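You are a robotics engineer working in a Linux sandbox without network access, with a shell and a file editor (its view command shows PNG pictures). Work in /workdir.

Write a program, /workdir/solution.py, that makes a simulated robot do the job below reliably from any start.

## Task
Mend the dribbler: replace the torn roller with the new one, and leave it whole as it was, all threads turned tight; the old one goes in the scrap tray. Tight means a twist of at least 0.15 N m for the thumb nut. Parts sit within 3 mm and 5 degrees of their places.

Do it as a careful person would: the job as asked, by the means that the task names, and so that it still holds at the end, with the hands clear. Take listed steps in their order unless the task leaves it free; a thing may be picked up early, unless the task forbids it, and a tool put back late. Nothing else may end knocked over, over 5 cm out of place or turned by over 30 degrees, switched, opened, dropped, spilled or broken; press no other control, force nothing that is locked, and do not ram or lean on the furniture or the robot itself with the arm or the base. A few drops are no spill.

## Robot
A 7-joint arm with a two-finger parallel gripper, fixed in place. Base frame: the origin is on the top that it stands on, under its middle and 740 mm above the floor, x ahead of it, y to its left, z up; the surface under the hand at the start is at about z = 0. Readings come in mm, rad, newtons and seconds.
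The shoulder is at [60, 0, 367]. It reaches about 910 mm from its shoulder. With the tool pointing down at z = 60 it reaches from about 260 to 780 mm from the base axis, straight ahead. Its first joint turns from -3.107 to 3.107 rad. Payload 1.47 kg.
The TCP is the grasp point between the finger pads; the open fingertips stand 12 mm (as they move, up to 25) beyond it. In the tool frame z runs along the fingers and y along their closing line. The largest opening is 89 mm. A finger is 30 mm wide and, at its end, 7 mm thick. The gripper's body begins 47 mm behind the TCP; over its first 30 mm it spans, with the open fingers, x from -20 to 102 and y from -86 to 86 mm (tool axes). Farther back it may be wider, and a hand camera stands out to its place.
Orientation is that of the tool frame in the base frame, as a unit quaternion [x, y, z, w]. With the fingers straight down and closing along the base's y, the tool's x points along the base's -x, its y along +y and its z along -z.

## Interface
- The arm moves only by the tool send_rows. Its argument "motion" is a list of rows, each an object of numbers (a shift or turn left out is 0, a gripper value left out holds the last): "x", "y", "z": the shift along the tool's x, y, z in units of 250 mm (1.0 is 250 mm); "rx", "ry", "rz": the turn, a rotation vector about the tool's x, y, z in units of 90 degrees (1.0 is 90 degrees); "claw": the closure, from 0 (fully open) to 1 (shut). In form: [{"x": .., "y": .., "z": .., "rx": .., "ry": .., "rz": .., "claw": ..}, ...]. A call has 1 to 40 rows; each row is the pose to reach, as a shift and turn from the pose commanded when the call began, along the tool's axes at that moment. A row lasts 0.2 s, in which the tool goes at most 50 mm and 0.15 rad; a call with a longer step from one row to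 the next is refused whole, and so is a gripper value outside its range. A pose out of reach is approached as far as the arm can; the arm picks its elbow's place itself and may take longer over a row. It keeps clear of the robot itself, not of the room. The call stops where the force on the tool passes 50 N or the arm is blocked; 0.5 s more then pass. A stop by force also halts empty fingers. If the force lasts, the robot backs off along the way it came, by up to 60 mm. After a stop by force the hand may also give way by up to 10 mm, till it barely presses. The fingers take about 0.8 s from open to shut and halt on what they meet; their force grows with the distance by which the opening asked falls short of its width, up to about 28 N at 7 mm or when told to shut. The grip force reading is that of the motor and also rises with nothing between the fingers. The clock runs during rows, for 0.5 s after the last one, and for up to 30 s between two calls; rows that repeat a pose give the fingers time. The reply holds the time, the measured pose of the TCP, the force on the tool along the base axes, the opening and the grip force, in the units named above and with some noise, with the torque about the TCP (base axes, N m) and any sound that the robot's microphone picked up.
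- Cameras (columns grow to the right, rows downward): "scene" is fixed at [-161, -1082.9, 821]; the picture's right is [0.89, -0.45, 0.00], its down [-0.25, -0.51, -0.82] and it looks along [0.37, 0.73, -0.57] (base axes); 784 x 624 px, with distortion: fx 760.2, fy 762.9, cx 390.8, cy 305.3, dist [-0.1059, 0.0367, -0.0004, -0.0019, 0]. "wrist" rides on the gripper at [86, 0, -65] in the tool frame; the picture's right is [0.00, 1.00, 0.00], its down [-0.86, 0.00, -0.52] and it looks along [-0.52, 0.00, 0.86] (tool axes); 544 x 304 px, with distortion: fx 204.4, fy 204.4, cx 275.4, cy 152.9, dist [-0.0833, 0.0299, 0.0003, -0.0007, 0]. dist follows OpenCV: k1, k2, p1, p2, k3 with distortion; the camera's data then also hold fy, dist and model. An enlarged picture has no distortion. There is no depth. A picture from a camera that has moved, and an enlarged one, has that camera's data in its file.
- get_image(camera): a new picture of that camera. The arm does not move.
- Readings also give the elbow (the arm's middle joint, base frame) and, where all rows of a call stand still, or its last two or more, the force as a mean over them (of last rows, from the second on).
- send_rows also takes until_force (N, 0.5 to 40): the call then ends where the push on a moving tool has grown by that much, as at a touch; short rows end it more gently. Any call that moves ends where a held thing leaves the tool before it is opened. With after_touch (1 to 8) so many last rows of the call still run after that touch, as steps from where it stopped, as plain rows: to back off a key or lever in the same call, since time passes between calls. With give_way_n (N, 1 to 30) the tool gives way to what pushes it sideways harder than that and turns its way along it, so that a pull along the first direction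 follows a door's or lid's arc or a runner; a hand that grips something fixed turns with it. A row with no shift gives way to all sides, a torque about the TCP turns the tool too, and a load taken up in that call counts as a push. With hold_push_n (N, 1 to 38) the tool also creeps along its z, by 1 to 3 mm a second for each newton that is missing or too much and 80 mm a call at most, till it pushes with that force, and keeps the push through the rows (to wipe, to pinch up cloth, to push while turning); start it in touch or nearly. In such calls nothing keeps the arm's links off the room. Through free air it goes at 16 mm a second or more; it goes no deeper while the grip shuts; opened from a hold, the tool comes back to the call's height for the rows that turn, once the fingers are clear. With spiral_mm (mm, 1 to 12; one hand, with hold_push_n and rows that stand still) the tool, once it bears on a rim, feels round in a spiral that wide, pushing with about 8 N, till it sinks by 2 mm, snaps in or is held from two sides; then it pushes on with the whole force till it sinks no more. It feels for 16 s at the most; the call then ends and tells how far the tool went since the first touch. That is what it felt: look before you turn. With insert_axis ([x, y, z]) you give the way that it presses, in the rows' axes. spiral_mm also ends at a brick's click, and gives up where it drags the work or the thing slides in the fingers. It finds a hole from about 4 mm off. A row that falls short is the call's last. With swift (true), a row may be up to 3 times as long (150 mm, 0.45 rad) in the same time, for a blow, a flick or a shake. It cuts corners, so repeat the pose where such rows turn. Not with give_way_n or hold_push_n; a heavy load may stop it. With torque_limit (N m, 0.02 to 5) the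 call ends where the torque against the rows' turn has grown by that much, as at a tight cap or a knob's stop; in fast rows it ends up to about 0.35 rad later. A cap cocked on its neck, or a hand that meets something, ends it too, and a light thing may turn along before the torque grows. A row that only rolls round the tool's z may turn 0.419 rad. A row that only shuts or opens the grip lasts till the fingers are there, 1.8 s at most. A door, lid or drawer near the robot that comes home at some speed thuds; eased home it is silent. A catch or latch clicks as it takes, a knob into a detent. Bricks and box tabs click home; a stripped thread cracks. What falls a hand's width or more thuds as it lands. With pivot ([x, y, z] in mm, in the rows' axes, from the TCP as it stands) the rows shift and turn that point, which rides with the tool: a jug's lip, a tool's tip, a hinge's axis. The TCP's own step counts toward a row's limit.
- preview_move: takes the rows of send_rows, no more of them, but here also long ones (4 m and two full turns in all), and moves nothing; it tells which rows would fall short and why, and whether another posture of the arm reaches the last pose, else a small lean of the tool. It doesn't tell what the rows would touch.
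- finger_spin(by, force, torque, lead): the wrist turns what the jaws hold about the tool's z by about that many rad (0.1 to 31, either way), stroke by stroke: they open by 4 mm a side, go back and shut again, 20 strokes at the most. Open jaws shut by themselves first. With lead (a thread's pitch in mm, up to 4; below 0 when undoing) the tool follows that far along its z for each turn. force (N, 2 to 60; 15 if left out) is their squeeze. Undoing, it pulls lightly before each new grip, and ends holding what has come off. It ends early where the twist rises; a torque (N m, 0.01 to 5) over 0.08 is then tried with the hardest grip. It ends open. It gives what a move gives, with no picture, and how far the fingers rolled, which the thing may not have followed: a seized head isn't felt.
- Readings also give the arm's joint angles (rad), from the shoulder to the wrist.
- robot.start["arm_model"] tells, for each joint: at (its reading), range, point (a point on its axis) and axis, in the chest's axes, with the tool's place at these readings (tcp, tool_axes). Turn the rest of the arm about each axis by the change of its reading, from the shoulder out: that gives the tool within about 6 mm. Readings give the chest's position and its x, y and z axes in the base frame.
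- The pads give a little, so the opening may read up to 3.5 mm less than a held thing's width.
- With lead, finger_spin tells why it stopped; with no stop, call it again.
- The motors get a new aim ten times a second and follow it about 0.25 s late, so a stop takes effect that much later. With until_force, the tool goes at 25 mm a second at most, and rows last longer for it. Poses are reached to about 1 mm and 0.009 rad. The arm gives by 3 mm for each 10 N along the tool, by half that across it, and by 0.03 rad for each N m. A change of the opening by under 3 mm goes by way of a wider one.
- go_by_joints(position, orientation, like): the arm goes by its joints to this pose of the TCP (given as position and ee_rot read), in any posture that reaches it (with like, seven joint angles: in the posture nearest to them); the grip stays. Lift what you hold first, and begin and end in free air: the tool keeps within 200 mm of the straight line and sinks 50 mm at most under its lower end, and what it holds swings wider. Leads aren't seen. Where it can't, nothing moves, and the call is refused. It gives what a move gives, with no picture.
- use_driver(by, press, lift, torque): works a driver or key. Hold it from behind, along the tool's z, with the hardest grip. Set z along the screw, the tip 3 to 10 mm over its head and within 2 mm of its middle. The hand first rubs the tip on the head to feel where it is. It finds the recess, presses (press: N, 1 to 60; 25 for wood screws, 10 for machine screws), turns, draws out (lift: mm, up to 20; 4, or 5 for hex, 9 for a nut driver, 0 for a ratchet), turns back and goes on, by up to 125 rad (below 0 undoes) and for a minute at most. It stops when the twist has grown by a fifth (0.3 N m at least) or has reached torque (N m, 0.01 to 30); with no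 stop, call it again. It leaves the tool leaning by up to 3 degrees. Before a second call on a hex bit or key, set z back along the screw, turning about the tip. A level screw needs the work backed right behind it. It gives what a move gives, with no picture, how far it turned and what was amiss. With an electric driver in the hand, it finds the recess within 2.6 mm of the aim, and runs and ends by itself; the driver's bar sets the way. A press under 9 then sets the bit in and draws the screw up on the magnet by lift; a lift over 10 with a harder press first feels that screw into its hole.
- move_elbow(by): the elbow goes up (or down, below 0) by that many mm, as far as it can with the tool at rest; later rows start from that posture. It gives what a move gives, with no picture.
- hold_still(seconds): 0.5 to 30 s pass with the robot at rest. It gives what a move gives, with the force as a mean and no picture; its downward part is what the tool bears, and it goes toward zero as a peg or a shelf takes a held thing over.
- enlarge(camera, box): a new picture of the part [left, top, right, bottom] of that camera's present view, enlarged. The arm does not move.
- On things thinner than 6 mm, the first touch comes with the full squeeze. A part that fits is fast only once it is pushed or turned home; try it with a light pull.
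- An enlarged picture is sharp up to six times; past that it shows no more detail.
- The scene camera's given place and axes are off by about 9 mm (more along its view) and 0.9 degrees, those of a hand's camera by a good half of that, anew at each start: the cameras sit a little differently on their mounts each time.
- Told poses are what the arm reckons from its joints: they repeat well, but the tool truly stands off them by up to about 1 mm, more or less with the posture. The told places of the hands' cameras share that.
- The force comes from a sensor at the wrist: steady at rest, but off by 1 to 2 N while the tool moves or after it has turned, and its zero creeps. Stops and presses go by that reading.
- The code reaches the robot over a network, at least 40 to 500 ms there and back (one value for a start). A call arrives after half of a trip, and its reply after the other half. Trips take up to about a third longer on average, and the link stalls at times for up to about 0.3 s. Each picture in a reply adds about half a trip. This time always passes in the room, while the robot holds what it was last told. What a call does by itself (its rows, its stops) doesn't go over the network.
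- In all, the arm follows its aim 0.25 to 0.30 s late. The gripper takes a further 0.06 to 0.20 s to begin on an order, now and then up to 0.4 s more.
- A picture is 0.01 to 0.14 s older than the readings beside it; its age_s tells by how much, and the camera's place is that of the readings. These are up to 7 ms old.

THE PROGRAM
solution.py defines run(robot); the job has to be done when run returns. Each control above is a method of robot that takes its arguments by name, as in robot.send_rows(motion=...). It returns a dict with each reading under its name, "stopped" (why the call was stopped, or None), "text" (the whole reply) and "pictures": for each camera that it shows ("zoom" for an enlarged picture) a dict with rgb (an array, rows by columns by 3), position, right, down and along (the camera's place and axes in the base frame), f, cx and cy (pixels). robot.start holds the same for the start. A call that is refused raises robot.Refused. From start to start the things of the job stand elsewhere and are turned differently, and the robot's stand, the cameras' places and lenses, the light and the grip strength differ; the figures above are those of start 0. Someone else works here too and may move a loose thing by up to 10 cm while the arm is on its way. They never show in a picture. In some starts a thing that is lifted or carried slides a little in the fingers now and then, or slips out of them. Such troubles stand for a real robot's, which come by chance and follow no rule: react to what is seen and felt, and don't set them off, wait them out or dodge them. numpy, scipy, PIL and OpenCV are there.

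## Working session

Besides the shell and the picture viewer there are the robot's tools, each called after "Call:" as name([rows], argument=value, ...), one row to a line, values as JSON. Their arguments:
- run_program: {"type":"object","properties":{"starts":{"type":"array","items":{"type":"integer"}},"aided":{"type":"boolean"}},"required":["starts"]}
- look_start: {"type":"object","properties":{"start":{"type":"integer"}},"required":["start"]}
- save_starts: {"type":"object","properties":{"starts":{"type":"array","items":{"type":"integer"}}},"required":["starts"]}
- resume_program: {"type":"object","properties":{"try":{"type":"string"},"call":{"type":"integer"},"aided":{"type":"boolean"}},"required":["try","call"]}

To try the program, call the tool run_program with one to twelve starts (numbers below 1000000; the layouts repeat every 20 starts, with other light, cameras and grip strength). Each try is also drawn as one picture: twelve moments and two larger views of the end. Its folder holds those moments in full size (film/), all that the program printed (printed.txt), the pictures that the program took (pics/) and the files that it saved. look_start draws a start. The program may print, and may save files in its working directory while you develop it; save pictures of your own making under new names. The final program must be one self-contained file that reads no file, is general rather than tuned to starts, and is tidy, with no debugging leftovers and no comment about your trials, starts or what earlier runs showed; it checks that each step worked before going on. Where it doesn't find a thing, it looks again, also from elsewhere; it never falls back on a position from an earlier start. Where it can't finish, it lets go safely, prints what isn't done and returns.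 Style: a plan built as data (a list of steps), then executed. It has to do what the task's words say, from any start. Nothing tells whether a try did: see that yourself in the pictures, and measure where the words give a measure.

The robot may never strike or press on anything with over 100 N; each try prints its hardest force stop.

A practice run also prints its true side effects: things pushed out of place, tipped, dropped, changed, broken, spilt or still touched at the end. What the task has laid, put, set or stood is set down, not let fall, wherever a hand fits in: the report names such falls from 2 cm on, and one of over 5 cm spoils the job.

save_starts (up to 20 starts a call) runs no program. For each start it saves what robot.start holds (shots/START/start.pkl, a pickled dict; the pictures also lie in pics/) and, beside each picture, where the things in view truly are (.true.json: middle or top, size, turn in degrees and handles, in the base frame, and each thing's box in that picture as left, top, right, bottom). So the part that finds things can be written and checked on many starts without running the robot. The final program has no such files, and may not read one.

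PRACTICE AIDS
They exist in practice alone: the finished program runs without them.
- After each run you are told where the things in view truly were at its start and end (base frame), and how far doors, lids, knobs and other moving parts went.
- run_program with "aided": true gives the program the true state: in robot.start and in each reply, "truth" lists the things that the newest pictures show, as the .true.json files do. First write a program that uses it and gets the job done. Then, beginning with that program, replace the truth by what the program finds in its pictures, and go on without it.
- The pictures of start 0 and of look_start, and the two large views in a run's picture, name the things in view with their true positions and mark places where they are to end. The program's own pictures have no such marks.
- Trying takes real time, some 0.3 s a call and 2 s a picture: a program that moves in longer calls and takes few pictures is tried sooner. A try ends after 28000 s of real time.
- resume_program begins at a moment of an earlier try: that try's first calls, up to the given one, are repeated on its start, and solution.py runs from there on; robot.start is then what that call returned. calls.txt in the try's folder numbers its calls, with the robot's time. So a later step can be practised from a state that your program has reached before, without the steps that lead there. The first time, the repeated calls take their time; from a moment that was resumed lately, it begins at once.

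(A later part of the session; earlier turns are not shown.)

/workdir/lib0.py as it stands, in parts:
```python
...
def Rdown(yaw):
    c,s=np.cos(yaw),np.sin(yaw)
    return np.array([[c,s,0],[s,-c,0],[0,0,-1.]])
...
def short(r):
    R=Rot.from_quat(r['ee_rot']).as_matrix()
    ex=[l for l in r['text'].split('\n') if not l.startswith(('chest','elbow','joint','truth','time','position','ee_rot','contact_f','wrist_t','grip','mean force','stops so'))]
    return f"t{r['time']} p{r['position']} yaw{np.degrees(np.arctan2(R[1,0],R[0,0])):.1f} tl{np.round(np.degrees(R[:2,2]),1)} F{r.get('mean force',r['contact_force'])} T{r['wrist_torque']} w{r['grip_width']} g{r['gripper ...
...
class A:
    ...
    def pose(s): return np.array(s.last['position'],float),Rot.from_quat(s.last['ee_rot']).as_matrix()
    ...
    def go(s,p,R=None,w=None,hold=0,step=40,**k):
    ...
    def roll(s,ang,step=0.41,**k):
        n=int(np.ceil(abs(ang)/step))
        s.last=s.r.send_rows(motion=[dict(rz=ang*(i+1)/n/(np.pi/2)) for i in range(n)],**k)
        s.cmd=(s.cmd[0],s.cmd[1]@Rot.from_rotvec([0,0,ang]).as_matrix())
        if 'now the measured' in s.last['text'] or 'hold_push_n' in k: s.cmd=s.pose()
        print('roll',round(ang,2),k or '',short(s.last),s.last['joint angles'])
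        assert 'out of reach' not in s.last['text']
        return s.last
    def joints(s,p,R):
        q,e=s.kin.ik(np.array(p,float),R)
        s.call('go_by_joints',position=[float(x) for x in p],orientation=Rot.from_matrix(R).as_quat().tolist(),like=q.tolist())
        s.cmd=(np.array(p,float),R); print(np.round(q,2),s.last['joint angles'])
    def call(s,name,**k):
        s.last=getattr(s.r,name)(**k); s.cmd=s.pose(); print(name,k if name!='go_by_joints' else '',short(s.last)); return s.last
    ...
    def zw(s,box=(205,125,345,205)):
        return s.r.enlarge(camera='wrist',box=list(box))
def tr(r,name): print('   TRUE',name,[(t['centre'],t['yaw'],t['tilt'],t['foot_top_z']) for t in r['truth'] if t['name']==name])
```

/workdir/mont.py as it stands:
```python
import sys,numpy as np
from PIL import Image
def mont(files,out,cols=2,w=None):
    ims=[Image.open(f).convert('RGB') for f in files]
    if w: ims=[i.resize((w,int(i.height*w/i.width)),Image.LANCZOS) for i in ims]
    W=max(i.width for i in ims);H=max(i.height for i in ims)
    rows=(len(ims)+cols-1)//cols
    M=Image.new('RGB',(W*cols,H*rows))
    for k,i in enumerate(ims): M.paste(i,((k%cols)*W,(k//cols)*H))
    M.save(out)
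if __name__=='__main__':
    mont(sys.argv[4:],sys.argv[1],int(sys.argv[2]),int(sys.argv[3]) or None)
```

```bash
cd /workdir; R=$(ls -d runs/* | tail -1); echo $R; grep -v '^-----' $R/printed.txt | cut -c1-330 ; ls $R/pics/*zoom.png | xargs -n1 basename | tr '\n' ' '; python3 mont.py pics/m.png 5 400 $(for f in $R/pics/*zoom.png; do python3 -c "
from PIL import Image;import sys
if Image.open('$f').width<600: print('$f')"; done)
```

```text
runs/009_start3
go [ 293.3 -180.1  160. ]  t108.5 p[291.9, -179.3, 159.7] yaw-45.4 tl[ 0.3 -0.1] F[-1.6, -1.3, 0.0] T[0.19, -0.18, -0.03] w24.1 g27.7 
go [ 293.3 -180.1   42. ]  t109.8 p[291.8, -179.2, 42.2] yaw-45.2 tl[ 0.2 -0.2] F[-1.8, -1.2, 0.0] T[0.18, -0.21, -0.01] w24.1 g28.2 
go [ 293.3 -180.1   18. ] {'until_force': 4} t111.7 p[292.4, -179.5, 29.4] yaw-45.2 tl[ 0.2 -0.2] F[0.1, 0.0, 0.2] T[-0.01, 0.01, 0.0] w24.1 g28.5 stopped in row 6: the force on the tool changed by as much as was asked; the commanded pose now lies on the row's line, as far along as the tool got
   TRUE thumb nut [([293.0, -180.0, 8.0], -176.0, 0, [0.0, 16.0])]
go [433.3 -51.4 114. ]  t124.9 p[433.7, -52.1, 113.7] yaw-45.3 tl[-0.4  0. ] F[-0.13, -0.29, 0.1] T[0.01, 0.01, 0.0] w25.2 g28.3 
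   TRUE side plate [([437.0, -55.0, 124.0], -45.0, 1, [116.0, 132.0])]
go [ 339.3 -134.2   18. ] {'until_force': 4} t133.0 p[339.3, -134.1, 25.3] yaw-45.2 tl[-0.4  0. ] F[0.0, 0.0, 0.6] T[0.01, 0.01, 0.01] w24.9 g27.8 stopped in row 6: the force on the tool changed by as much as was asked; the commanded pose now lies on the row's line, as far along as the tool got
   TRUE side plate [([343.0, -138.0, 8.0], -45.0, 0, [0.0, 15.0])]
go [420.6 -38.7 101. ]  t147.0 p[420.4, -38.9, 101.8] yaw-45.0 tl[0.4 0.2] F[-0.17, 0.04, 0.05] T[0.0, -0.04, 0.01] w37.2 g27.3 
   TRUE drive gear [([421.0, -39.0, 122.0], -45.0, 0, [115.0, 129.0])]
go [275.6 -84.7  18. ] {'until_force': 4} t156.8 p[275.4, -85.3, 25.1] yaw-45.0 tl[0.3 0. ] F[0.5, 0.5, -0.1] T[-0.06, 0.07, 0.0] w37.2 g27.6 stopped in row 6: the force on the tool changed by as much as was asked; the commanded pose now lies on the row's line, as far along as the tool got
go [275.6 -84.7  70. ]  t160.0 p[277.2, -83.9, 70.4] yaw-45.1 tl[0.4 0.1] F[0.3, -0.2, 0.0] T[0.03, 0.04, 0.0] w52.1 g0.1 
   TRUE drive gear [([276.0, -85.0, 7.0], -45.0, 0, [0.0, 13.0])]
go [420.6 -38.7  80. ]  t173.7 p[420.5, -38.6, 79.8] yaw-45.0 tl[ 0.  -0.3] F[0.23, -0.07, -0.13] T[-0.04, 0.04, 0.01] w19.9 g27.6 
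   TRUE torn roller [([422.0, -38.0, 145.0], -45.0, 0, [117.0, 173.0])]
go [291. 121.  55.] {'until_force': 4} t184.2 p[290.8, 121.3, 62.7] yaw-0.0 tl[-0.1 -0.1] F[-0.1, 0.2, 0.5] T[0.02, -0.02, 0.02] w19.9 g27.7 stopped in row 6: the force on the tool changed by as much as was asked; the commanded pose now lies on the row's line, as far along as the tool got
   TRUE torn roller [([291.0, 121.0, 32.0], 0.0, 0, [4.0, 60.0])]
go [ 422. -195.   59.]  t200.0 p[422.8, -194.3, 58.2] yaw-45.0 tl[-0.1  0.1] F[0.13, 0.27, -0.03] T[-0.05, 0.03, 0.0] w19.9 g28.0 
   TRUE new roller [([423.0, -195.0, 144.0], 142.0, 0, [116.0, 172.0])]
go [420.6 -38.7 175. ]  t204.1 p[421.3, -40.2, 174.7] yaw-45.0 tl[-0.1  0.1] F[0.0, 0.2, -0.2] T[-0.04, 0.01, 0.0] w19.9 g27.5 
084_zoom.png 088_zoom.png 091_zoom.png 093_zoom.png 097_zoom.png 100_zoom.png 108_zoom.png 111_zoom.png 112_zoom.png 115_zoom.png 118_zoom.png 120_zoom.png 129_zoom.png 132_zoom.png 133_zoom.png 136_zoom.png 139_zoom.png 141_zoom.png 142_zoom.png 149_zoom.png 152_zoom.png 153_zoom.png 156_zoom.png 160_zoom.png 163_zoom.png 
```

View /workdir/pics/m.png

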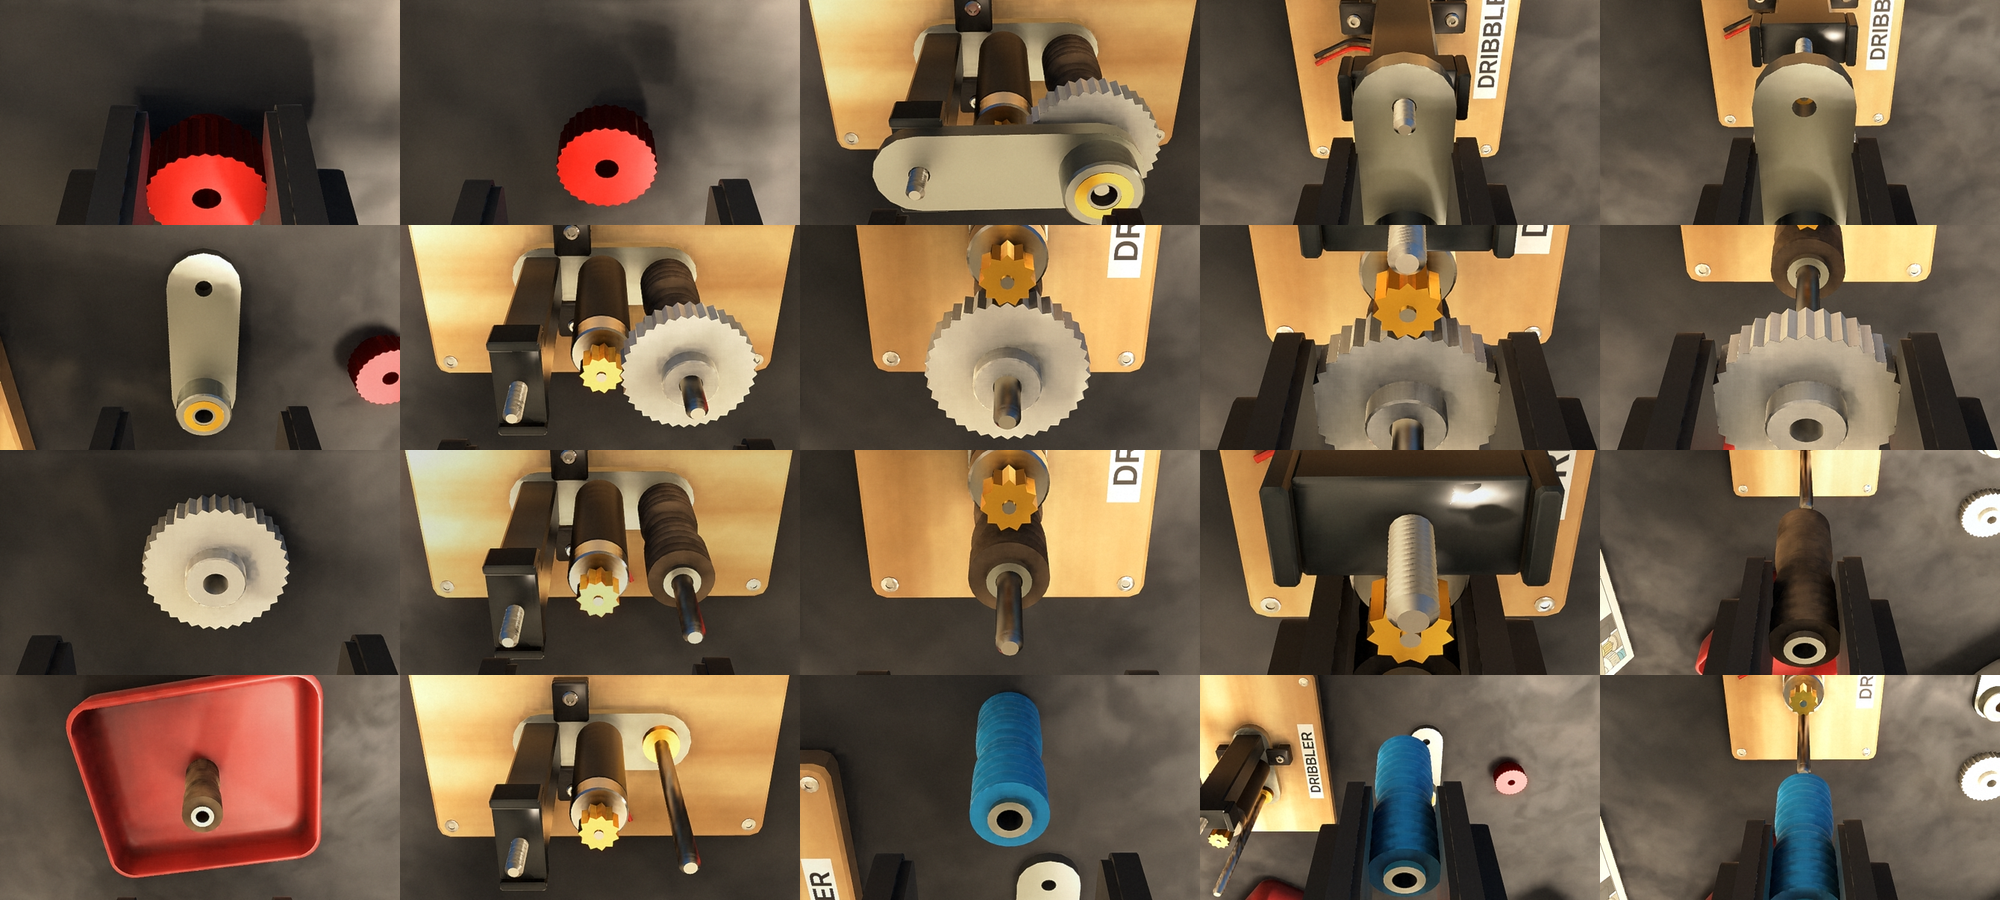

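```bash
cd /workdir; tail -2 runs/009_start3/calls.txt; cat lib0.py > solution.py; cat >> solution.py <<'E'
def run(robot):
    a=A(robot)
    g=np.array([420.6,-38.7,0]);th=np.radians(-45);u=np.array([np.cos(th),np.sin(th),0]);v=np.array([-u[1],u[0],0]);n=g+48*u
    R=Rdown(th)
    H=(205,150,345,230)
    a.go(g+170*Z,R)
    for off in (3.5,2.0,1.2,0):
        a.go(g+off*v+167*Z); r=a.go(g+off*v+150*Z,step=2,until_force=3)
        if not r['stopped']: break
    r=a.go(g+76*Z,step=5,until_force=6); tr(a.zw(),'new roller')
    a.go(a.cmd[0],w=36); a.go(g+150*Z); tr(a.zw(),'new roller')
    Pg=np.array([275.6,-85.1,0])
    a.go(Pg+150*Z,w=52); a.go(Pg+25.1*Z); a.go(Pg+25.1*Z,w=0); a.go(Pg+150*Z); a.go(g+150*Z); a.go(g+135*Z)
    r=a.go(g+2.5*u+115*Z,step=2,until_force=3)
    a.go(a.cmd[0],hold=3,hold_push_n=8,spiral_mm=4); print(a.last['text'])
    r=a.go(a.cmd[0]*[1,1,0]+97*Z,step=3,until_force=6); tr(a.zw(H),'drive gear')
    a.go(a.cmd[0],w=52); a.go(g+150*Z); tr(a.zw(),'drive gear')
    Pp=np.array([339.3,-134.1,0]); G=g+18*u
    a.go(Pp+150*Z,w=40); a.go(Pp+25.3*Z); a.go(Pp+25.3*Z,w=0); a.go(Pp+150*Z); a.go(G+150*Z); a.go(G+135*Z)
    r=a.go(G+110*Z,step=2,until_force=5); tr(a.zw((195,120,355,230)),'side plate')
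    a.go(a.cmd[0],w=40); a.go(G+150*Z); tr(a.zw((195,90,355,200)),'side plate')
    Pn=np.array([292.6,-179.7,0])
    a.go(Pn+150*Z,w=40); a.go(Pn+29.4*Z); a.go(Pn+29.4*Z,w=0); a.go(Pn+150*Z); a.go(n+150*Z)
    a.roll(-2.2-a.last['joint angles'][6]); a.go(n+142*Z)
    r=a.go(n+125*Z,step=2,until_force=4); tr(a.zw(H),'thumb nut')
    for k in range(3):
        p=a.pose()[0]
        a.go(p-1.5*Z); a.roll(4.4,torque_limit=0.12); tr(a.zw(H),'thumb nut')
        p=a.pose()[0]
        a.go(p+2.5*Z,hold=1,until_force=20); a.go(p,w=34); a.roll(-2.2-a.last['joint angles'][6]); a.go(a.cmd[0],w=0)
    print('-'*3000)
E
```

```text
133 204.1 s send_rows
134 204.2 s enlarge
```

Call:
resume_program(try="009_start3", call=134, aided=true)

```text
start 3: the program ran to its end; ended at 320 s after 68 calls; force stops 0; side effects: dribbler nut is still touched; picture: runs/010_start3/film.png
truly, at the start (base frame, mm): new roller middle [422.0, -195.0, 28.0], turned 142.0 degrees; drive gear middle [421.0, -39.0, 84.0], turned -45.0 degrees; side plate middle [438.0, -56.0, 98.0], turned -45.0 degrees; thumb nut middle [455.0, -73.0, 104.0], turned -45.0 degrees; torn roller middle [421.0, -39.0, 49.0], turned -45.0 degrees; scrap tray top [291.0, 121.0, 4.0], turned -82.0 degrees; leaflet middle [586.0, 158.0, 133.0], turned -47.0 degrees; scrap tray middle [291.0, 121.0, 15.0], turned -82.0 degrees
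truly, at the end (base frame, mm): new roller middle [421.0, -38.0, 49.0], turned 142.0 degrees; drive gear middle [420.0, -39.0, 84.0], turned -44.0 degrees; side plate middle [438.0, -56.0, 98.0], turned -45.0 degrees; thumb nut middle [455.0, -73.0, 107.0], turned -47.0 degrees; torn roller middle [291.0, 121.0, 32.0], turned 0.0 degrees; scrap tray top [291.0, 121.0, 4.0], turned -82.0 degrees; leaflet middle [586.0, 158.0, 133.0], turned -47.0 degrees; scrap tray middle [291.0, 121.0, 15.0], turned -82.0 degrees
----------------------------------------------------------------------------------------------------------------------------------------------------------------------------------------------------------------------------------------------------------------------------------------------------------------------------------------------------------------------------------------------------------------------------------------------------------------------------------------------------------------------------------------------------------------------------------------------------------------------------------------------------------------------------------------------------------------------------------------------------------------------------------------------------------------------------------------------------------------------------------------------------------------------------------------------------------------------------------------------------------------------------------------------------------------------------------------------------------------------------------------------------------------------------------------------------------------------------------------------------------------------------------------------------------------------------------------------------------------------------------------------------------------------------------------------------------------------------------------------------------------------------------------------------------------------------------------------------------------------------------------------------------------------------------------------------------------------------------------------------------------------------------------------------------------------------------------------------------------------------------------------------------------------------------------------------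-----------------------------------------------------------------------------------------------------------------------------------------------------------------------------------------------------------------------------------------------------------------------------------------------------------------------------------------------------------------------------------------------------------------------------------------------------------------------------------------------------------------------------------------------------------------------------------------------------------------------------------------------
```

```bash
cd /workdir; R=$(ls -d runs/* | tail -1); echo $R; grep -v '^-----' $R/printed.txt | sed 's/the force on the tool changed by as much as was asked.*/TOUCH/' | cut -c1-330
```

```text
runs/010_start3
go [423.1 -36.2 150. ] {'until_force': 3} t208.1 p[423.4, -35.4, 160.3] yaw-45.0 tl[-0.   0.3] F[-0.2, -0.1, 0.6] T[0.0, 0.03, 0.01] w19.9 g28.5 stopped in row 6: TOUCH
go [422.  -37.3 150. ] {'until_force': 3} t210.9 p[421.4, -37.8, 159.6] yaw-45.0 tl[-0.   0.3] F[0.1, -0.2, -0.1] T[-0.05, 0.04, 0.0] w19.9 g27.8 stopped in row 6: TOUCH
go [421.4 -37.9 150. ] {'until_force': 3} t213.6 p[421.8, -37.9, 159.9] yaw-45.0 tl[-0.   0.3] F[-0.5, -0.2, 0.4] T[0.02, -0.01, 0.01] w19.9 g27.9 stopped in row 6: TOUCH
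go [420.6 -38.7 150. ] {'until_force': 3} t216.5 p[420.5, -38.8, 158.8] yaw-45.0 tl[-0.   0.3] F[0.1, -0.3, 0.0] T[0.04, 0.01, 0.0] w19.9 g27.6 stopped in row 7: TOUCH
go [420.6 -38.7  76. ] {'until_force': 6} t220.9 p[420.4, -38.9, 78.3] yaw-45.0 tl[0.  0.1] F[-0.1, 0.1, 0.4] T[-0.05, 0.02, 0.01] w19.9 g27.4 stopped in row 17: TOUCH
   TRUE new roller [([421.0, -38.0, 49.0], 142.0, 0, [21.0, 77.0])]
   TRUE new roller [([421.0, -38.0, 49.0], 142.0, 0, [21.0, 77.0])]
go [275.6 -85.1  25.1]  t229.1 p[276.0, -85.4, 25.3] yaw-45.0 tl[ 0.2 -0.2] F[0.16, 0.14, 0.14] T[-0.04, -0.01, 0.01] w37.2 g27.3 
go [422.4 -40.5 115. ] {'until_force': 3} t237.0 p[421.0, -39.4, 117.9] yaw-45.0 tl[ 0.2 -0.2] F[-0.6, -0.1, -0.3] T[0.05, 0.01, -0.01] w37.2 g27.6 stopped in row 11: TOUCH
go [421.  -39.4 117.9] {'hold_push_n': 8, 'spiral_mm': 4} t255.3 p[421.1, -39.7, 102.1] yaw-44.7 tl[0.  0.4] F[-1.04, -0.18, 7.34] T[0.29, 0.14, -0.01] w37.2 g27.8 the tool went since the first touch: [-0.3, -0.6, 0.0]
time: 255.3
position: [421.1, -39.7, 102.1]
ee_rot: [0.925, -0.38, -0.001, -0.003]
contact_force: [-4.8, 9.6, 11.3]
mean force: [-1.04, -0.18, 7.34]
wrist_torque: [0.29, 0.14, -0.01]
grip_width: 37.2
gripper_force: 27.8
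joint angles: [-0.581, 0.19, 0.429, 2.632, -0.22, 0.346, 0.827]
elbow: [157.1, -37.9, 646.1]
joints allow a turn about the tool's z of: [2.443, -4.538]
the tool went since the first touch: [-0.3, -0.6, 0.0]
chest position: [-0.2, -0.0, 367.0]
chest axes: [[1.0, 0.0, 0.0002], [0.0, 1.0, 0.0], [-0.0002, 0.0, 1.0]]
go [421.1 -39.7  97. ] {'until_force': 6} t256.4 p[421.5, -39.9, 102.0] yaw-44.6 tl[0.  0.4] F[-0.2, 0.0, -0.1] T[0.0, -0.03, 0.0] w37.2 g28.0 stopped in row 2: TOUCH
   TRUE drive gear [([421.0, -39.0, 84.0], -44.0, 1, [77.0, 91.0])]
   TRUE drive gear [([420.0, -39.0, 84.0], -44.0, 0, [77.0, 90.0])]
go [ 339.3 -134.1   25.3]  t263.5 p[338.1, -134.0, 25.9] yaw-44.7 tl[-0.1  0.4] F[0.01, -0.16, 0.05] T[0.04, -0.02, 0.01] w24.9 g28.3 
go [433.3 -51.4 110. ] {'until_force': 5} t270.2 p[433.3, -51.3, 118.5] yaw-44.7 tl[-0.1  0.4] F[-0.5, 0.2, 1.0] T[0.0, -0.01, -0.01] w24.9 g28.2 stopped in row 11: TOUCH
   TRUE side plate [([438.0, -56.0, 100.0], -45.0, 0, [92.0, 108.0])]
   TRUE side plate [([438.0, -56.0, 98.0], -45.0, 1, [90.0, 106.0])]
go [ 292.6 -179.7   29.4]  t278.3 p[293.1, -179.7, 29.6] yaw-44.6 tl[-0.1  0.4] F[0.07, -0.03, 0.44] T[0.05, 0.05, -0.01] w24.1 g28.3 
roll -2.88  t284.0 p[455.2, -72.5, 149.7] yaw120.4 tl[-0.2  0.4] F[0.7, 0.5, -0.3] T[-0.08, 0.07, 0.0] w24.1 g27.7  [-1.203, 0.218, 0.99, 2.484, -0.332, 0.567, -2.042]
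go [454.5 -72.6 125. ] {'until_force': 4} t287.2 p[455.4, -72.6, 132.0] yaw120.8 tl[-0.1  0.2] F[-0.1, 0.0, 0.2] T[-0.08, 0.02, 0.0] w24.1 g27.7 stopped in row 7: TOUCH
   TRUE thumb nut [([455.0, -72.0, 111.0], -10.0, 2, [103.0, 119.0])]
roll 4.4 {'torque_limit': 0.12} t291.2 p[454.5, -72.9, 129.4] yaw-131.8 tl[0.1 0. ] F[-1.1, -3.3, -2.2] T[-0.08, -0.04, 0.0] w24.1 g27.7  [-0.407, 0.175, 0.215, 2.503, -0.08, 0.468, 2.176]
   TRUE thumb nut [([455.0, -73.0, 108.0], 97.0, 0, [100.0, 116.0])]
go [454.5 -72.9 131.9] {'until_force': 20} t292.5 p[454.4, -72.9, 129.4] yaw-131.8 tl[0.1 0. ] F[3.0, -1.8, -7.8] T[-0.08, -0.05, -0.02] w24.1 g27.8 
roll -4.37  t296.9 p[454.2, -72.5, 129.4] yaw119.1 tl[-0.1  0.5] F[0.1, -0.2, 0.4] T[0.03, 0.01, -0.01] w33.6 g0.1  [-1.108, 0.283, 0.876, 2.484, -0.428, 0.52, -1.953]
go [454.5 -72.9 129.4]  t298.4 p[453.9, -72.5, 129.0] yaw118.9 tl[-0.3  0.6] F[-0.39, -0.24, 0.27] T[-0.04, 0.04, -0.01] w23.5 g27.4 
roll 4.4 {'torque_limit': 0.12} t302.2 p[453.9, -73.9, 128.8] yaw-133.2 tl[0.2 0.2] F[-1.1, -3.2, 1.8] T[-0.14, -0.1, 0.01] w23.5 g27.9  [-0.358, 0.173, 0.164, 2.506, -0.058, 0.464, 2.18]
   TRUE thumb nut [([455.0, -73.0, 107.0], -154.0, 0, [99.0, 116.0])]
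go [453.9 -73.9 131.3] {'until_force': 20} t303.5 p[453.9, -73.9, 128.8] yaw-133.2 tl[0.1 0.2] F[3.8, -1.3, -7.5] T[-0.01, -0.04, 0.02] w23.5 g28.1 
roll -4.38  t307.9 p[453.7, -73.6, 129.1] yaw117.7 tl[-0.   0.2] F[0.1, -0.2, 0.4] T[0.03, 0.03, 0.0] w33.6 g0.2  [-1.094, 0.274, 0.862, 2.487, -0.424, 0.515, -1.932]
go [453.9 -73.9 128.8]  t309.1 p[454.5, -73.5, 129.4] yaw117.7 tl[0.  0.3] F[0.91, 0.37, 0.09] T[0.04, -0.06, -0.01] w24.1 g28.3 
roll 4.4 {'torque_limit': 0.12} t313.2 p[454.6, -73.0, 128.9] yaw-134.7 tl[0.1 0.1] F[1.9, 0.5, 1.9] T[0.06, 0.07, 0.03] w24.1 g27.5  [-0.377, 0.175, 0.185, 2.503, -0.063, 0.466, 2.211]
   TRUE thumb nut [([455.0, -73.0, 107.0], -47.0, 0, [99.0, 115.0])]
go [454.6 -73.  131.4] {'until_force': 20} t314.4 p[454.6, -73.1, 128.9] yaw-134.7 tl[0.1 0.1] F[5.1, -0.5, -6.7] T[0.01, -0.1, 0.0] w24.1 g28.1 
roll -4.41  t318.8 p[454.4, -72.8, 128.9] yaw118.2 tl[-0.2  0.5] F[-0.4, -0.2, -0.2] T[0.03, -0.04, 0.0] w33.9 g0.1  [-1.066, 0.271, 0.836, 2.484, -0.398, 0.515, -1.96]
go [454.6 -73.  128.9]  t320.1 p[454.5, -72.9, 129.2] yaw118.2 tl[-0.2  0.5] F[-0.74, -0.47, 0.12] T[0.0, 0.0, -0.01] w24.1 g27.9 
```

```bash
cd /workdir; tail -1 runs/010_start3/calls.txt; cat lib0.py > solution.py; cat >> solution.py <<'E'
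def run(robot):
    a=A(robot)
    H=(205,150,345,230)
    for k in range(8):
        p=a.pose()[0]
        a.go(p-0.8*Z); r=a.roll(4.4,torque_limit=0.1)
        if r['stopped']: break
        p=a.pose()[0]
        a.go(p,w=34); a.roll(-2.2-a.last['joint angles'][6]); a.go(a.cmd[0],w=0)
    tr(a.zw(H),'thumb nut')
    a.call('hold_still',seconds=1)
    p=a.pose()[0]
    a.go(p,w=34); a.roll(-1-a.last['joint angles'][6]); a.go(a.cmd[0],w=0)
    for k in range(14):
        r=a.roll(0.03)
        if abs(r['wrist_torque'][2])>0.24: break
    a.call('hold_still',seconds=1)
    a.go(a.pose()[0],w=34)
    a.call('finger_spin',by=2,lead=0.8,force=20,torque=0.25)
    tr(a.zw(H),'thumb nut')
    a.go(a.cmd[0],w=0)
    for k in range(14):
        r=a.roll(0.03)
        if abs(r['wrist_torque'][2])>0.4: break
    a.go(a.pose()[0],w=34)
    a.go(a.pose()[0]+50*Z)
    print('-'*3000)
E
```

```text
202 320.1 s send_rows
```

Call:
resume_program(try="010_start3", call=202, aided=true)

```text
start 3: the program ran to its end; ended at 423 s after 67 calls; force stops 0; side effects: none; picture: runs/011_start3/film.png
truly, at the start (base frame, mm): new roller middle [422.0, -195.0, 28.0], turned 142.0 degrees; drive gear middle [421.0, -39.0, 84.0], turned -45.0 degrees; side plate middle [438.0, -56.0, 98.0], turned -45.0 degrees; thumb nut middle [455.0, -73.0, 104.0], turned -45.0 degrees; torn roller middle [421.0, -39.0, 49.0], turned -45.0 degrees; scrap tray top [291.0, 121.0, 4.0], turned -82.0 degrees; leaflet middle [586.0, 158.0, 133.0], turned -47.0 degrees; scrap tray middle [291.0, 121.0, 15.0], turned -82.0 degrees
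truly, at the end (base frame, mm): new roller middle [421.0, -38.0, 49.0], turned 142.0 degrees; drive gear middle [420.0, -39.0, 84.0], turned -44.0 degrees; side plate middle [438.0, -56.0, 98.0], turned -45.0 degrees; thumb nut middle [455.0, -73.0, 104.0], turned -98.0 degrees; torn roller middle [291.0, 121.0, 32.0], turned 0.0 degrees; scrap tray top [291.0, 121.0, 4.0], turned -82.0 degrees; leaflet middle [586.0, 158.0, 133.0], turned -47.0 degrees; scrap tray middle [291.0, 121.0, 15.0], turned -82.0 degrees
----------------------------------------------------------------------------------------------------------------------------------------------------------------------------------------------------------------------------------------------------------------------------------------------------------------------------------------------------------------------------------------------------------------------------------------------------------------------------------------------------------------------------------------------------------------------------------------------------------------------------------------------------------------------------------------------------------------------------------------------------------------------------------------------------------------------------------------------------------------------------------------------------------------------------------------------------------------------------------------------------------------------------------------------------------------------------------------------------------------------------------------------------------------------------------------------------------------------------------------------------------------------------------------------------------------------------------------------------------------------------------------------------------------------------------------------------------------------------------------------------------------------------------------------------------------------------------------------------------------------------------------------------------------------------------------------------------------------------------------------------------------------------------------------------------------------------------------------------------------------------------------------------------------------------------------------------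-----------------------------------------------------------------------------------------------------------------------------------------------------------------------------------------------------------------------------------------------------------------------------------------------------------------------------------------------------------------------------------------------------------------------------------------------------------------------------------------------------------------------------------------------------------------------------------------------------------------------------------------------
```

```bash
cd /workdir; R=$(ls -d runs/* | tail -1); echo $R; grep -v '^-----' $R/printed.txt | sed 's/the force on the tool changed by as much as was asked.*/TOUCH/; s/ \[[-0-9., ]*\]$//; s/ tl\[[^]]*\]//' | grep -v '^go' | cut -c1-300
```

```text
runs/011_start3
roll 4.4 {'torque_limit': 0.1} t323.9 p[454.1, -73.5, 128.7] yaw-134.6 F[0.6, -2.3, 2.3] T[-0.12, 0.0, 0.01] w24.1 g28.7 
roll -4.39  t328.3 p[454.5, -73.0, 128.4] yaw117.5 F[0.0, -0.2, 0.2] T[0.04, -0.01, 0.01] w33.6 g0.1 
roll 4.4 {'torque_limit': 0.1} t333.4 p[454.0, -73.8, 127.8] yaw-135.2 F[1.0, -2.9, 1.4] T[-0.07, 0.03, 0.01] w24.1 g27.9 
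roll -4.41  t337.8 p[454.4, -73.5, 127.9] yaw117.7 F[0.4, 0.0, 0.0] T[0.01, 0.07, -0.01] w33.9 g0.1 
roll 4.4 {'torque_limit': 0.1} t343.1 p[454.4, -73.4, 127.6] yaw-134.4 F[1.5, -0.4, 0.0] T[0.04, 0.12, 0.02] w23.5 g27.4 
roll -4.39  t347.6 p[454.6, -72.5, 127.6] yaw117.5 F[0.0, -0.2, 0.0] T[0.03, -0.01, 0.0] w33.9 g0.0 
roll 4.4 {'torque_limit': 0.1} t352.8 p[454.2, -73.5, 127.0] yaw-135.1 F[0.4, -1.4, 2.4] T[-0.05, 0.07, 0.0] w24.1 g28.2 
roll -4.41  t357.0 p[454.3, -73.1, 126.8] yaw117.7 F[0.0, -0.1, 0.1] T[0.02, 0.01, 0.0] w33.6 g0.0 
roll 4.4 {'torque_limit': 0.1} t362.9 p[454.3, -73.5, 126.5] yaw-134.4 F[-0.9, -0.5, 3.4] T[0.06, 0.09, 0.0] w24.1 g27.9 
roll -4.39  t367.4 p[454.4, -72.8, 125.9] yaw117.3 F[-0.1, 0.1, 0.2] T[-0.01, -0.01, 0.01] w33.9 g0.1 
roll 4.4 {'torque_limit': 0.1} t372.7 p[454.6, -72.8, 125.8] yaw-86.1 F[0.4, 0.8, 1.0] T[0.09, 0.05, -0.08] w23.5 g28.2 stopped in row 11: the torque grew by the amount asked; the commanded pose is now the measured one
   TRUE thumb nut [([455.0, -73.0, 104.0], -65.0, 0, [96.0, 112.0])]
hold_still {'seconds': 1} t374.5 p[454.6, -72.8, 125.8] yaw-85.9 F[0.64, 2.24, 0.45] T[0.07, 0.07, -0.02] w23.5 g28.2 
roll -2.37  t377.5 p[454.4, -73.6, 125.8] yaw49.6 F[-0.5, -0.4, 0.0] T[0.06, -0.05, -0.02] w33.6 g0.0 
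roll 0.03  t379.7 p[454.0, -73.7, 125.7] yaw48.1 F[-1.1, 0.0, -0.1] T[0.03, -0.12, 0.03] w24.1 g27.9 
roll 0.03  t380.6 p[454.0, -73.7, 125.7] yaw46.5 F[-1.9, 0.2, 0.7] T[0.03, -0.15, 0.07] w24.1 g28.1 
roll 0.03  t381.6 p[453.9, -73.6, 125.7] yaw44.6 F[-0.2, -0.7, -0.1] T[0.11, -0.02, 0.02] w24.1 g27.9 
roll 0.03  t382.4 p[454.0, -73.7, 125.7] yaw43.1 F[-3.3, -1.0, 1.5] T[0.06, 0.0, 0.06] w23.5 g28.1 
roll 0.03  t383.3 p[454.0, -73.6, 125.7] yaw41.3 F[-1.7, -0.4, 0.3] T[0.01, -0.07, 0.05] w23.5 g28.2 
roll 0.03  t384.2 p[454.0, -73.6, 125.6] yaw39.6 F[-3.4, -0.6, 1.0] T[0.04, -0.13, 0.09] w23.5 g27.8 
roll 0.03  t385.1 p[454.0, -73.6, 125.7] yaw37.9 F[-1.6, -0.4, 0.6] T[0.11, -0.1, 0.08] w23.5 g27.7 
roll 0.03  t386.0 p[454.0, -73.6, 125.7] yaw36.2 F[-0.6, -0.7, 0.2] T[0.16, -0.01, 0.09] w23.5 g27.6 
roll 0.03  t386.9 p[454.0, -73.6, 125.7] yaw34.6 F[-2.1, -0.5, 0.9] T[0.08, -0.06, 0.08] w23.5 g28.1 
roll 0.03  t387.8 p[454.0, -73.6, 125.7] yaw32.6 F[-1.1, -0.4, 0.4] T[0.0, -0.07, 0.13] w23.5 g28.3 
roll 0.03  t388.7 p[454.0, -73.6, 125.7] yaw31.2 F[-3.1, -0.9, 1.2] T[0.07, -0.08, 0.13] w23.5 g28.3 
roll 0.03  t389.6 p[454.0, -73.6, 125.7] yaw29.2 F[-1.2, -0.7, 1.2] T[0.14, 0.01, 0.1] w23.5 g27.7 
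roll 0.03  t390.5 p[454.0, -73.6, 125.6] yaw27.7 F[-1.6, -0.2, 1.0] T[0.09, -0.01, 0.12] w23.5 g27.5 
roll 0.03  t391.4 p[454.1, -73.5, 125.6] yaw25.8 F[-0.4, -0.4, 0.0] T[0.03, -0.06, 0.16] w23.5 g27.9 
hold_still {'seconds': 1} t393.0 p[454.1, -73.5, 125.6] yaw25.7 F[-0.55, -0.22, 0.31] T[-0.01, -0.09, 0.02] w23.5 g28.1 
finger_spin {'by': 2, 'lead': 0.8, 'force': 20, 'torque': 0.25} t406.2 p[454.2, -73.4, 125.4] yaw12.6 F[-0.67, -0.48, -0.01] T[0.09, -0.09, -0.01] w36.7 g0.2 fingers rolled: 0.017 | strokes: 2 | stopped: the twist at the wrist rose to the torque asked for
   TRUE thumb nut [([455.0, -73.0, 104.0], -94.0, 0, [96.0, 112.0])]
roll 0.03  t408.6 p[454.5, -73.2, 125.4] yaw11.4 F[-0.2, -0.2, -0.2] T[0.06, -0.07, 0.2] w24.1 g27.7 
roll 0.03  t409.5 p[454.6, -73.2, 125.4] yaw9.5 F[-0.1, -0.8, 0.2] T[0.08, 0.03, 0.11] w24.1 g28.1 
roll 0.03  t410.4 p[454.6, -73.2, 125.3] yaw7.5 F[-0.3, -0.2, 0.1] T[0.03, -0.03, 0.17] w24.1 g27.5 
roll 0.03  t411.3 p[454.7, -73.2, 125.3] yaw6.2 F[0.3, -1.0, 0.1] T[0.04, 0.0, 0.13] w24.1 g28.3 
roll 0.03  t412.2 p[454.7, -73.2, 125.3] yaw4.1 F[-0.4, -0.7, 0.2] T[0.19, -0.04, 0.14] w24.1 g28.0 
roll 0.03  t413.1 p[454.8, -73.2, 125.3] yaw2.6 F[-0.3, -1.0, -0.2] T[0.18, -0.08, 0.18] w23.5 g27.9 
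roll 0.03  t414.0 p[454.8, -73.2, 125.3] yaw0.8 F[-0.5, -0.8, 0.3] T[0.17, -0.02, 0.19] w23.5 g27.6 
roll 0.03  t414.9 p[454.9, -73.2, 125.3] yaw-0.9 F[0.1, -1.4, 0.1] T[0.12, -0.03, 0.18] w24.1 g27.7 
roll 0.03  t415.8 p[454.9, -73.2, 125.3] yaw-2.4 F[-0.1, -1.1, -0.1] T[0.11, -0.08, 0.16] w24.1 g27.8 
roll 0.03  t416.7 p[454.9, -73.2, 125.3] yaw-4.2 F[0.7, -0.6, -0.2] T[-0.06, -0.04, 0.19] w24.1 g27.6 
roll 0.03  t417.6 p[454.9, -73.2, 125.2] yaw-6.0 F[-0.5, -0.5, -0.1] T[0.06, -0.06, 0.14] w24.1 g28.0 
roll 0.03  t418.5 p[455.0, -73.2, 125.2] yaw-7.9 F[-0.5, -0.7, 0.3] T[0.01, -0.02, 0.15] w24.1 g27.2 
roll 0.03  t419.4 p[455.0, -73.3, 125.4] yaw-9.8 F[-0.8, -0.6, 0.1] T[0.11, -0.09, 0.14] w24.1 g28.7 
roll 0.03  t420.3 p[454.7, -73.3, 125.4] yaw-11.3 F[0.5, -0.1, 0.9] T[0.11, -0.03, 0.14] w24.1 g28.1 
```

```bash
cd /workdir; cat > gather.py <<'E'
import pickle
class Log:
    def __init__(s,robot): s.robot=robot; s.start=robot.start; s.Refused=robot.Refused; s.f=open('log.jsonl','w'); s.n=0; s.tag=''; s.last=robot.start; s.T={}; s.up(robot.start)
    def up(s,r):
        for t in r.get('truth',[]):
            if t['name']=='scrap tray' and 'top' in t: t=dict(t,centre=t['top'])
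            s.T[t['name']]=t
    def __getattr__(s,name):
        def f(**k):
            r=getattr(s.robot,name)(**k); s.n+=1; s.up(r)
            if 'position' in r: s.last=r
            pic=None
            for c,p in r.get('pictures',{}).items():
                pic=f'p{s.n:03d}_{s.tag}.npz'
                import cv2
                cv2.imwrite(pic[:-4]+'.png',p['rgb'][:,:,::-1])
                json.dump(dict(cam={a:(b.tolist() if hasattr(b,'tolist') else b) for a,b in p.items() if a!='rgb'},camera=k.get('camera'),truth=r.get('truth'),pos=s.last['position'],q=s.last['ee_rot'],w=s.last['grip_width']),open(pic[:-4]+'.json','w'))
            s.f.write(json.dumps(dict(n=s.n,call=name,tag=s.tag,pic=pic,**{a:r.get(a) for a in ('time','position','ee_rot','grip_width','gripper_force','contact_force','stopped','truth')},heard=[l for l in r['text'].split('\n') if 'heard' in l]))+'\n'); s.f.flush()
            return r
        return f
def run(robot):
    try: run2(Log(robot))
    finally: print('\n'*3000)
def run2(L):
    a=A(L); T=L.T
    c0=L.start['pictures']['wrist']; p0,R0=a.pose(); ct=R0.T@(c0['position']-p0); Rc=R0.T@np.array([c0['right'],c0['down'],c0['along']]).T
    def look(tag,P,rad):
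        L.tag=tag; p,R=a.pose(); d=Rc.T@(R.T@(np.array(P)-p)-ct); x=d[:2]/d[2]; k=1+c0['dist'][0]*(x@x)+c0['dist'][1]*(x@x)**2
        uv=np.array([c0['cx'],c0['cy']])+c0['f']*x*k; h=max(26,c0['f']*rad/d[2]); w=h*1.77
        return L.enlarge(camera='wrist',box=[int(max(0,uv[0]-w)),int(max(0,uv[1]-h)),int(min(544,uv[0]+w)),int(min(304,uv[1]+h))])
    def pic(tag,cam): L.tag=tag; L.get_image(camera=cam)
    def inhand(tag,rad=30,x=0,z=17): p,R=a.pose(); look(tag,p+R@[x,0,z],rad)
    xy=lambda nm:np.array(T[nm]['centre'])*[1,1,0]
    th=np.radians(T['drive gear']['yaw']);u=np.array([np.cos(th),np.sin(th),0]);v=np.array([-u[1],u[0],0])
    m=(xy('drive gear')+xy('thumb nut')+xy('side plate'))/3; g=m-24*u; n=m+24*u
    az=np.arctan2(m[1],m[0]-60); sg=1 if np.cos(th-az)>0 else -1
    yaw=th if sg>0 else th+np.pi; R=Rdown(yaw); X=sg*u
    a.go(p0*[1,1,0]+400*Z)
    a.joints(m-50*v+400*Z,R); pic('over','wrist'); pic('over','scene')
    a.go(m+230*Z,w=36); look('cal',m+108*Z,50)
    for dy in (-1.6,0,1.6):
        Rk=Rdown(az+dy); a.go(m-20*Rk[:,0]+160*Z,Rk); look('cal',m+108*Z,42)
    a.go(n+160*Z); a.roll(2.3-a.last['joint angles'][6])
    z=125.5; L.tag='unscrew'
    a.go(n+z*Z,step=15)
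    for k in range(14):
        z0=a.go(n+z*Z,w=0)['position'][2]; a.go(n+(z+1)*Z); a.roll(-4.6); z+=0.6
        r=a.go(n+(z+3)*Z)
        if r['position'][2]>z+1.8: break
        a.go(n+z*Z,w=34); a.roll(4.6)
    class Lost(Exception): pass
    def held(w):
        if abs(a.last['grip_width']-w)>4 or (a.last['stopped'] and 'left' in a.last['stopped']):
            print('LOST',short(a.last)); a.call('hold_still',seconds=2); pic('lost','scene'); pic('lost','wrist'); raise Lost
    spots=[]
    def spot():
        best=None
        obs=[(xy('new roller'),85)]+[(s_,70) for s_ in spots]
        if 'scrap tray' in T: obs.append((xy('scrap tray'),135))
        for du in range(-60,161,10):
            for dv in range(-110,-260,-10):
                P=g+du*u+dv*v; r=np.hypot(P[0]-60,P[1])
                if r<290 or r>620 or any(np.linalg.norm(P-o)<d for o,d in obs): continue
                c=np.linalg.norm(P-m)
                if best is None or c<best[0]: best=(c,P)
        spots.append(best[1]); return best[1]
    def park(nm,w,zb,wopen,x=0):
        L.tag='park'; P=spot(); a.go(P+150*Z,R); held(w); inhand('hand_'+nm,x=x,rad=30+abs(x)*2); a.go(P+(zb+14)*Z); held(w)
        a.go(P+(zb-6)*Z,step=4,until_force=4); held(w); a.go(a.cmd[0],w=wopen); a.go(P+150*Z)
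    def find(nm,top,rad,Rk=None):
        Rk=R if Rk is None else Rk
        for k in range(3):
            P=xy(nm); a.go(P-65*Rk[:,0]+max(150,top+80)*Z,Rk); look('top_'+nm[:4],P+top*Z,rad)
            if np.linalg.norm(P-xy(nm))<2: break
            print('MOVED',nm,P,xy(nm))
        return P
    a.go(n+150*Z,step=10); held(24); a.roll(-a.last['joint angles'][6]); held(24); park('nut',24,29.5,40)
    G=g+18*u; L.tag='plate'
    a.go(m-65*X+170*Z,R); look('top_nonut',m+100*Z,42)
    a.go(G+150*Z,R); a.go(G+115*Z,step=15); a.go(G+115*Z,w=0); inhand('grip_plate',42,6*sg); a.go(G+150*Z,step=8); held(25); park('plate',25,25,40,6*sg)
    a.go(g+150*Z,w=52); look('top_noplate',g+90*Z,30); a.go(g+101.5*Z,step=15); a.go(g+101.5*Z,w=0); inhand('grip_gear'); a.go(g+150*Z,step=8); held(37); park('gear',37,25,52)
    a.go(g+150*Z,w=36); look('top_nogear',g+85*Z,30); a.go(g+80*Z,step=15); a.go(g+80*Z,w=0); inhand('grip_torn',40,0,28); a.go(g+180*Z,step=12); held(20); inhand('hand_torn',40,0,28)
    pic('tray','scene'); Pt=xy('scrap tray'); d=Pt-[60,0,0]; r=np.linalg.norm(d); Pt=Pt+d/r*np.clip(240-r,0,28); Rt=Rdown(np.arctan2(d[1],d[0]))
    a.go(Pt+180*Z,Rt); held(20); pic('tray','wrist'); print('TRAY',Pt,xy('scrap tray'))
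    a.go(Pt+80*Z); held(20); a.go(Pt+55*Z,step=4,until_force=4); a.go(a.cmd[0],w=36); a.go(Pt+180*Z); pic('trayed','wrist')
    a.go(m-65*X+180*Z,R); look('top_bare',m+100*Z,42); pic('bare','scene')
    P=xy('new roller'); rel=P-m; Rr=R
    if abs(rel@v)<70 and rel@X<0: Rr=Rdown(th-np.pi/2)
    if np.hypot(P[0]-60,P[1])>700: print('FAR'); return
    P=find('new roller',56,32,Rr); a.go(P+150*Z); a.go(P+95*Z); look('near_new',P+40*Z,40); a.go(P+59*Z,step=15); a.go(P+59*Z,w=0); held(20); inhand('grip_new',40,0,28)
    a.go(P+180*Z); held(20); a.go(g+180*Z,R); held(20); inhand('hand_new',40,0,28)
    def fit(P,z0,z1,w,wopen,f=8):
        L.tag='fit'; a.go(P+z0*Z); held(w); r=a.go(P+(z1-4)*Z,step=4,until_force=f); held(w)
        if r['position'][2]>z1+4:
            a.go(a.cmd[0],hold=2,hold_push_n=8,spiral_mm=4); r=a.go(a.cmd[0]*[1,1,0]+(z1-4)*Z,step=4,until_force=f)
            if r['position'][2]>z1+6: print('NOT IN'); pic('lost','scene'); raise Lost
        if wopen: a.go(a.cmd[0],w=wopen); a.go(P+150*Z)
    fit(g,168,80,20,36); look('done_new',g+70*Z,35)
    P=find('drive gear',10,32); a.go(P+100*Z,w=52); a.go(P+25.5*Z,step=20); a.go(P+25.5*Z,w=0); held(37); inhand('grip_gear'); a.go(P+150*Z); held(37); a.go(g+150*Z); inhand('hand_gear')
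    fit(g,135,102.5,37,52); look('done_gear',g+85*Z,32)
    P=find('side plate',10,50); yp=np.radians(T['side plate']['yaw']); up=np.array([np.cos(yp),np.sin(yp),0]); P=P-6*up; Rp=Rdown(yaw+yp-th)
    a.go(P+100*Z,Rp,w=40); a.go(P+26*Z,step=20); a.go(P+26*Z,w=0); held(25); inhand('grip_plate',42,6*sg); a.go(P+150*Z); held(25); a.go(G+150*Z,R); inhand('hand_plate',42,6*sg)
    fit(G,137,117,25,40); look('done_plate',m+100*Z,42)
    P=find('thumb nut',16,26); a.go(P+100*Z,w=40); a.go(P+29.5*Z,step=20); a.go(P+29.5*Z,w=0); held(24); inhand('grip_nut'); a.go(P+150*Z); held(24); a.go(n+150*Z); a.roll(-2.2-a.last['joint angles'][6]); inhand('hand_nut')
    fit(n,142,131,24,0,5); L.tag='screw'
    for k in range(14):
        p=a.pose()[0]; a.go(n*[1,1,0]+(p[2]-(1.5 if k==0 else 0.8))*Z); r=a.roll(4.4,torque_limit=0.1)
        if r['stopped']: break
        a.go(n*[1,1,0]+a.pose()[0][2]*Z,w=34); a.roll(-2.2-a.last['joint angles'][6]); a.go(a.cmd[0],w=0)
    a.go(a.pose()[0],w=34); a.roll(-a.last['joint angles'][6]); a.call('finger_spin',by=3,lead=0.8,force=25,torque=0.24)
    a.go(a.cmd[0]+40*Z); a.go(m-65*X+180*Z,R); look('done_nut',m+105*Z,42)
E
cat lib0.py gather.py > solution.py; python3 -m py_compile solution.py
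```

```text
(no output)
```

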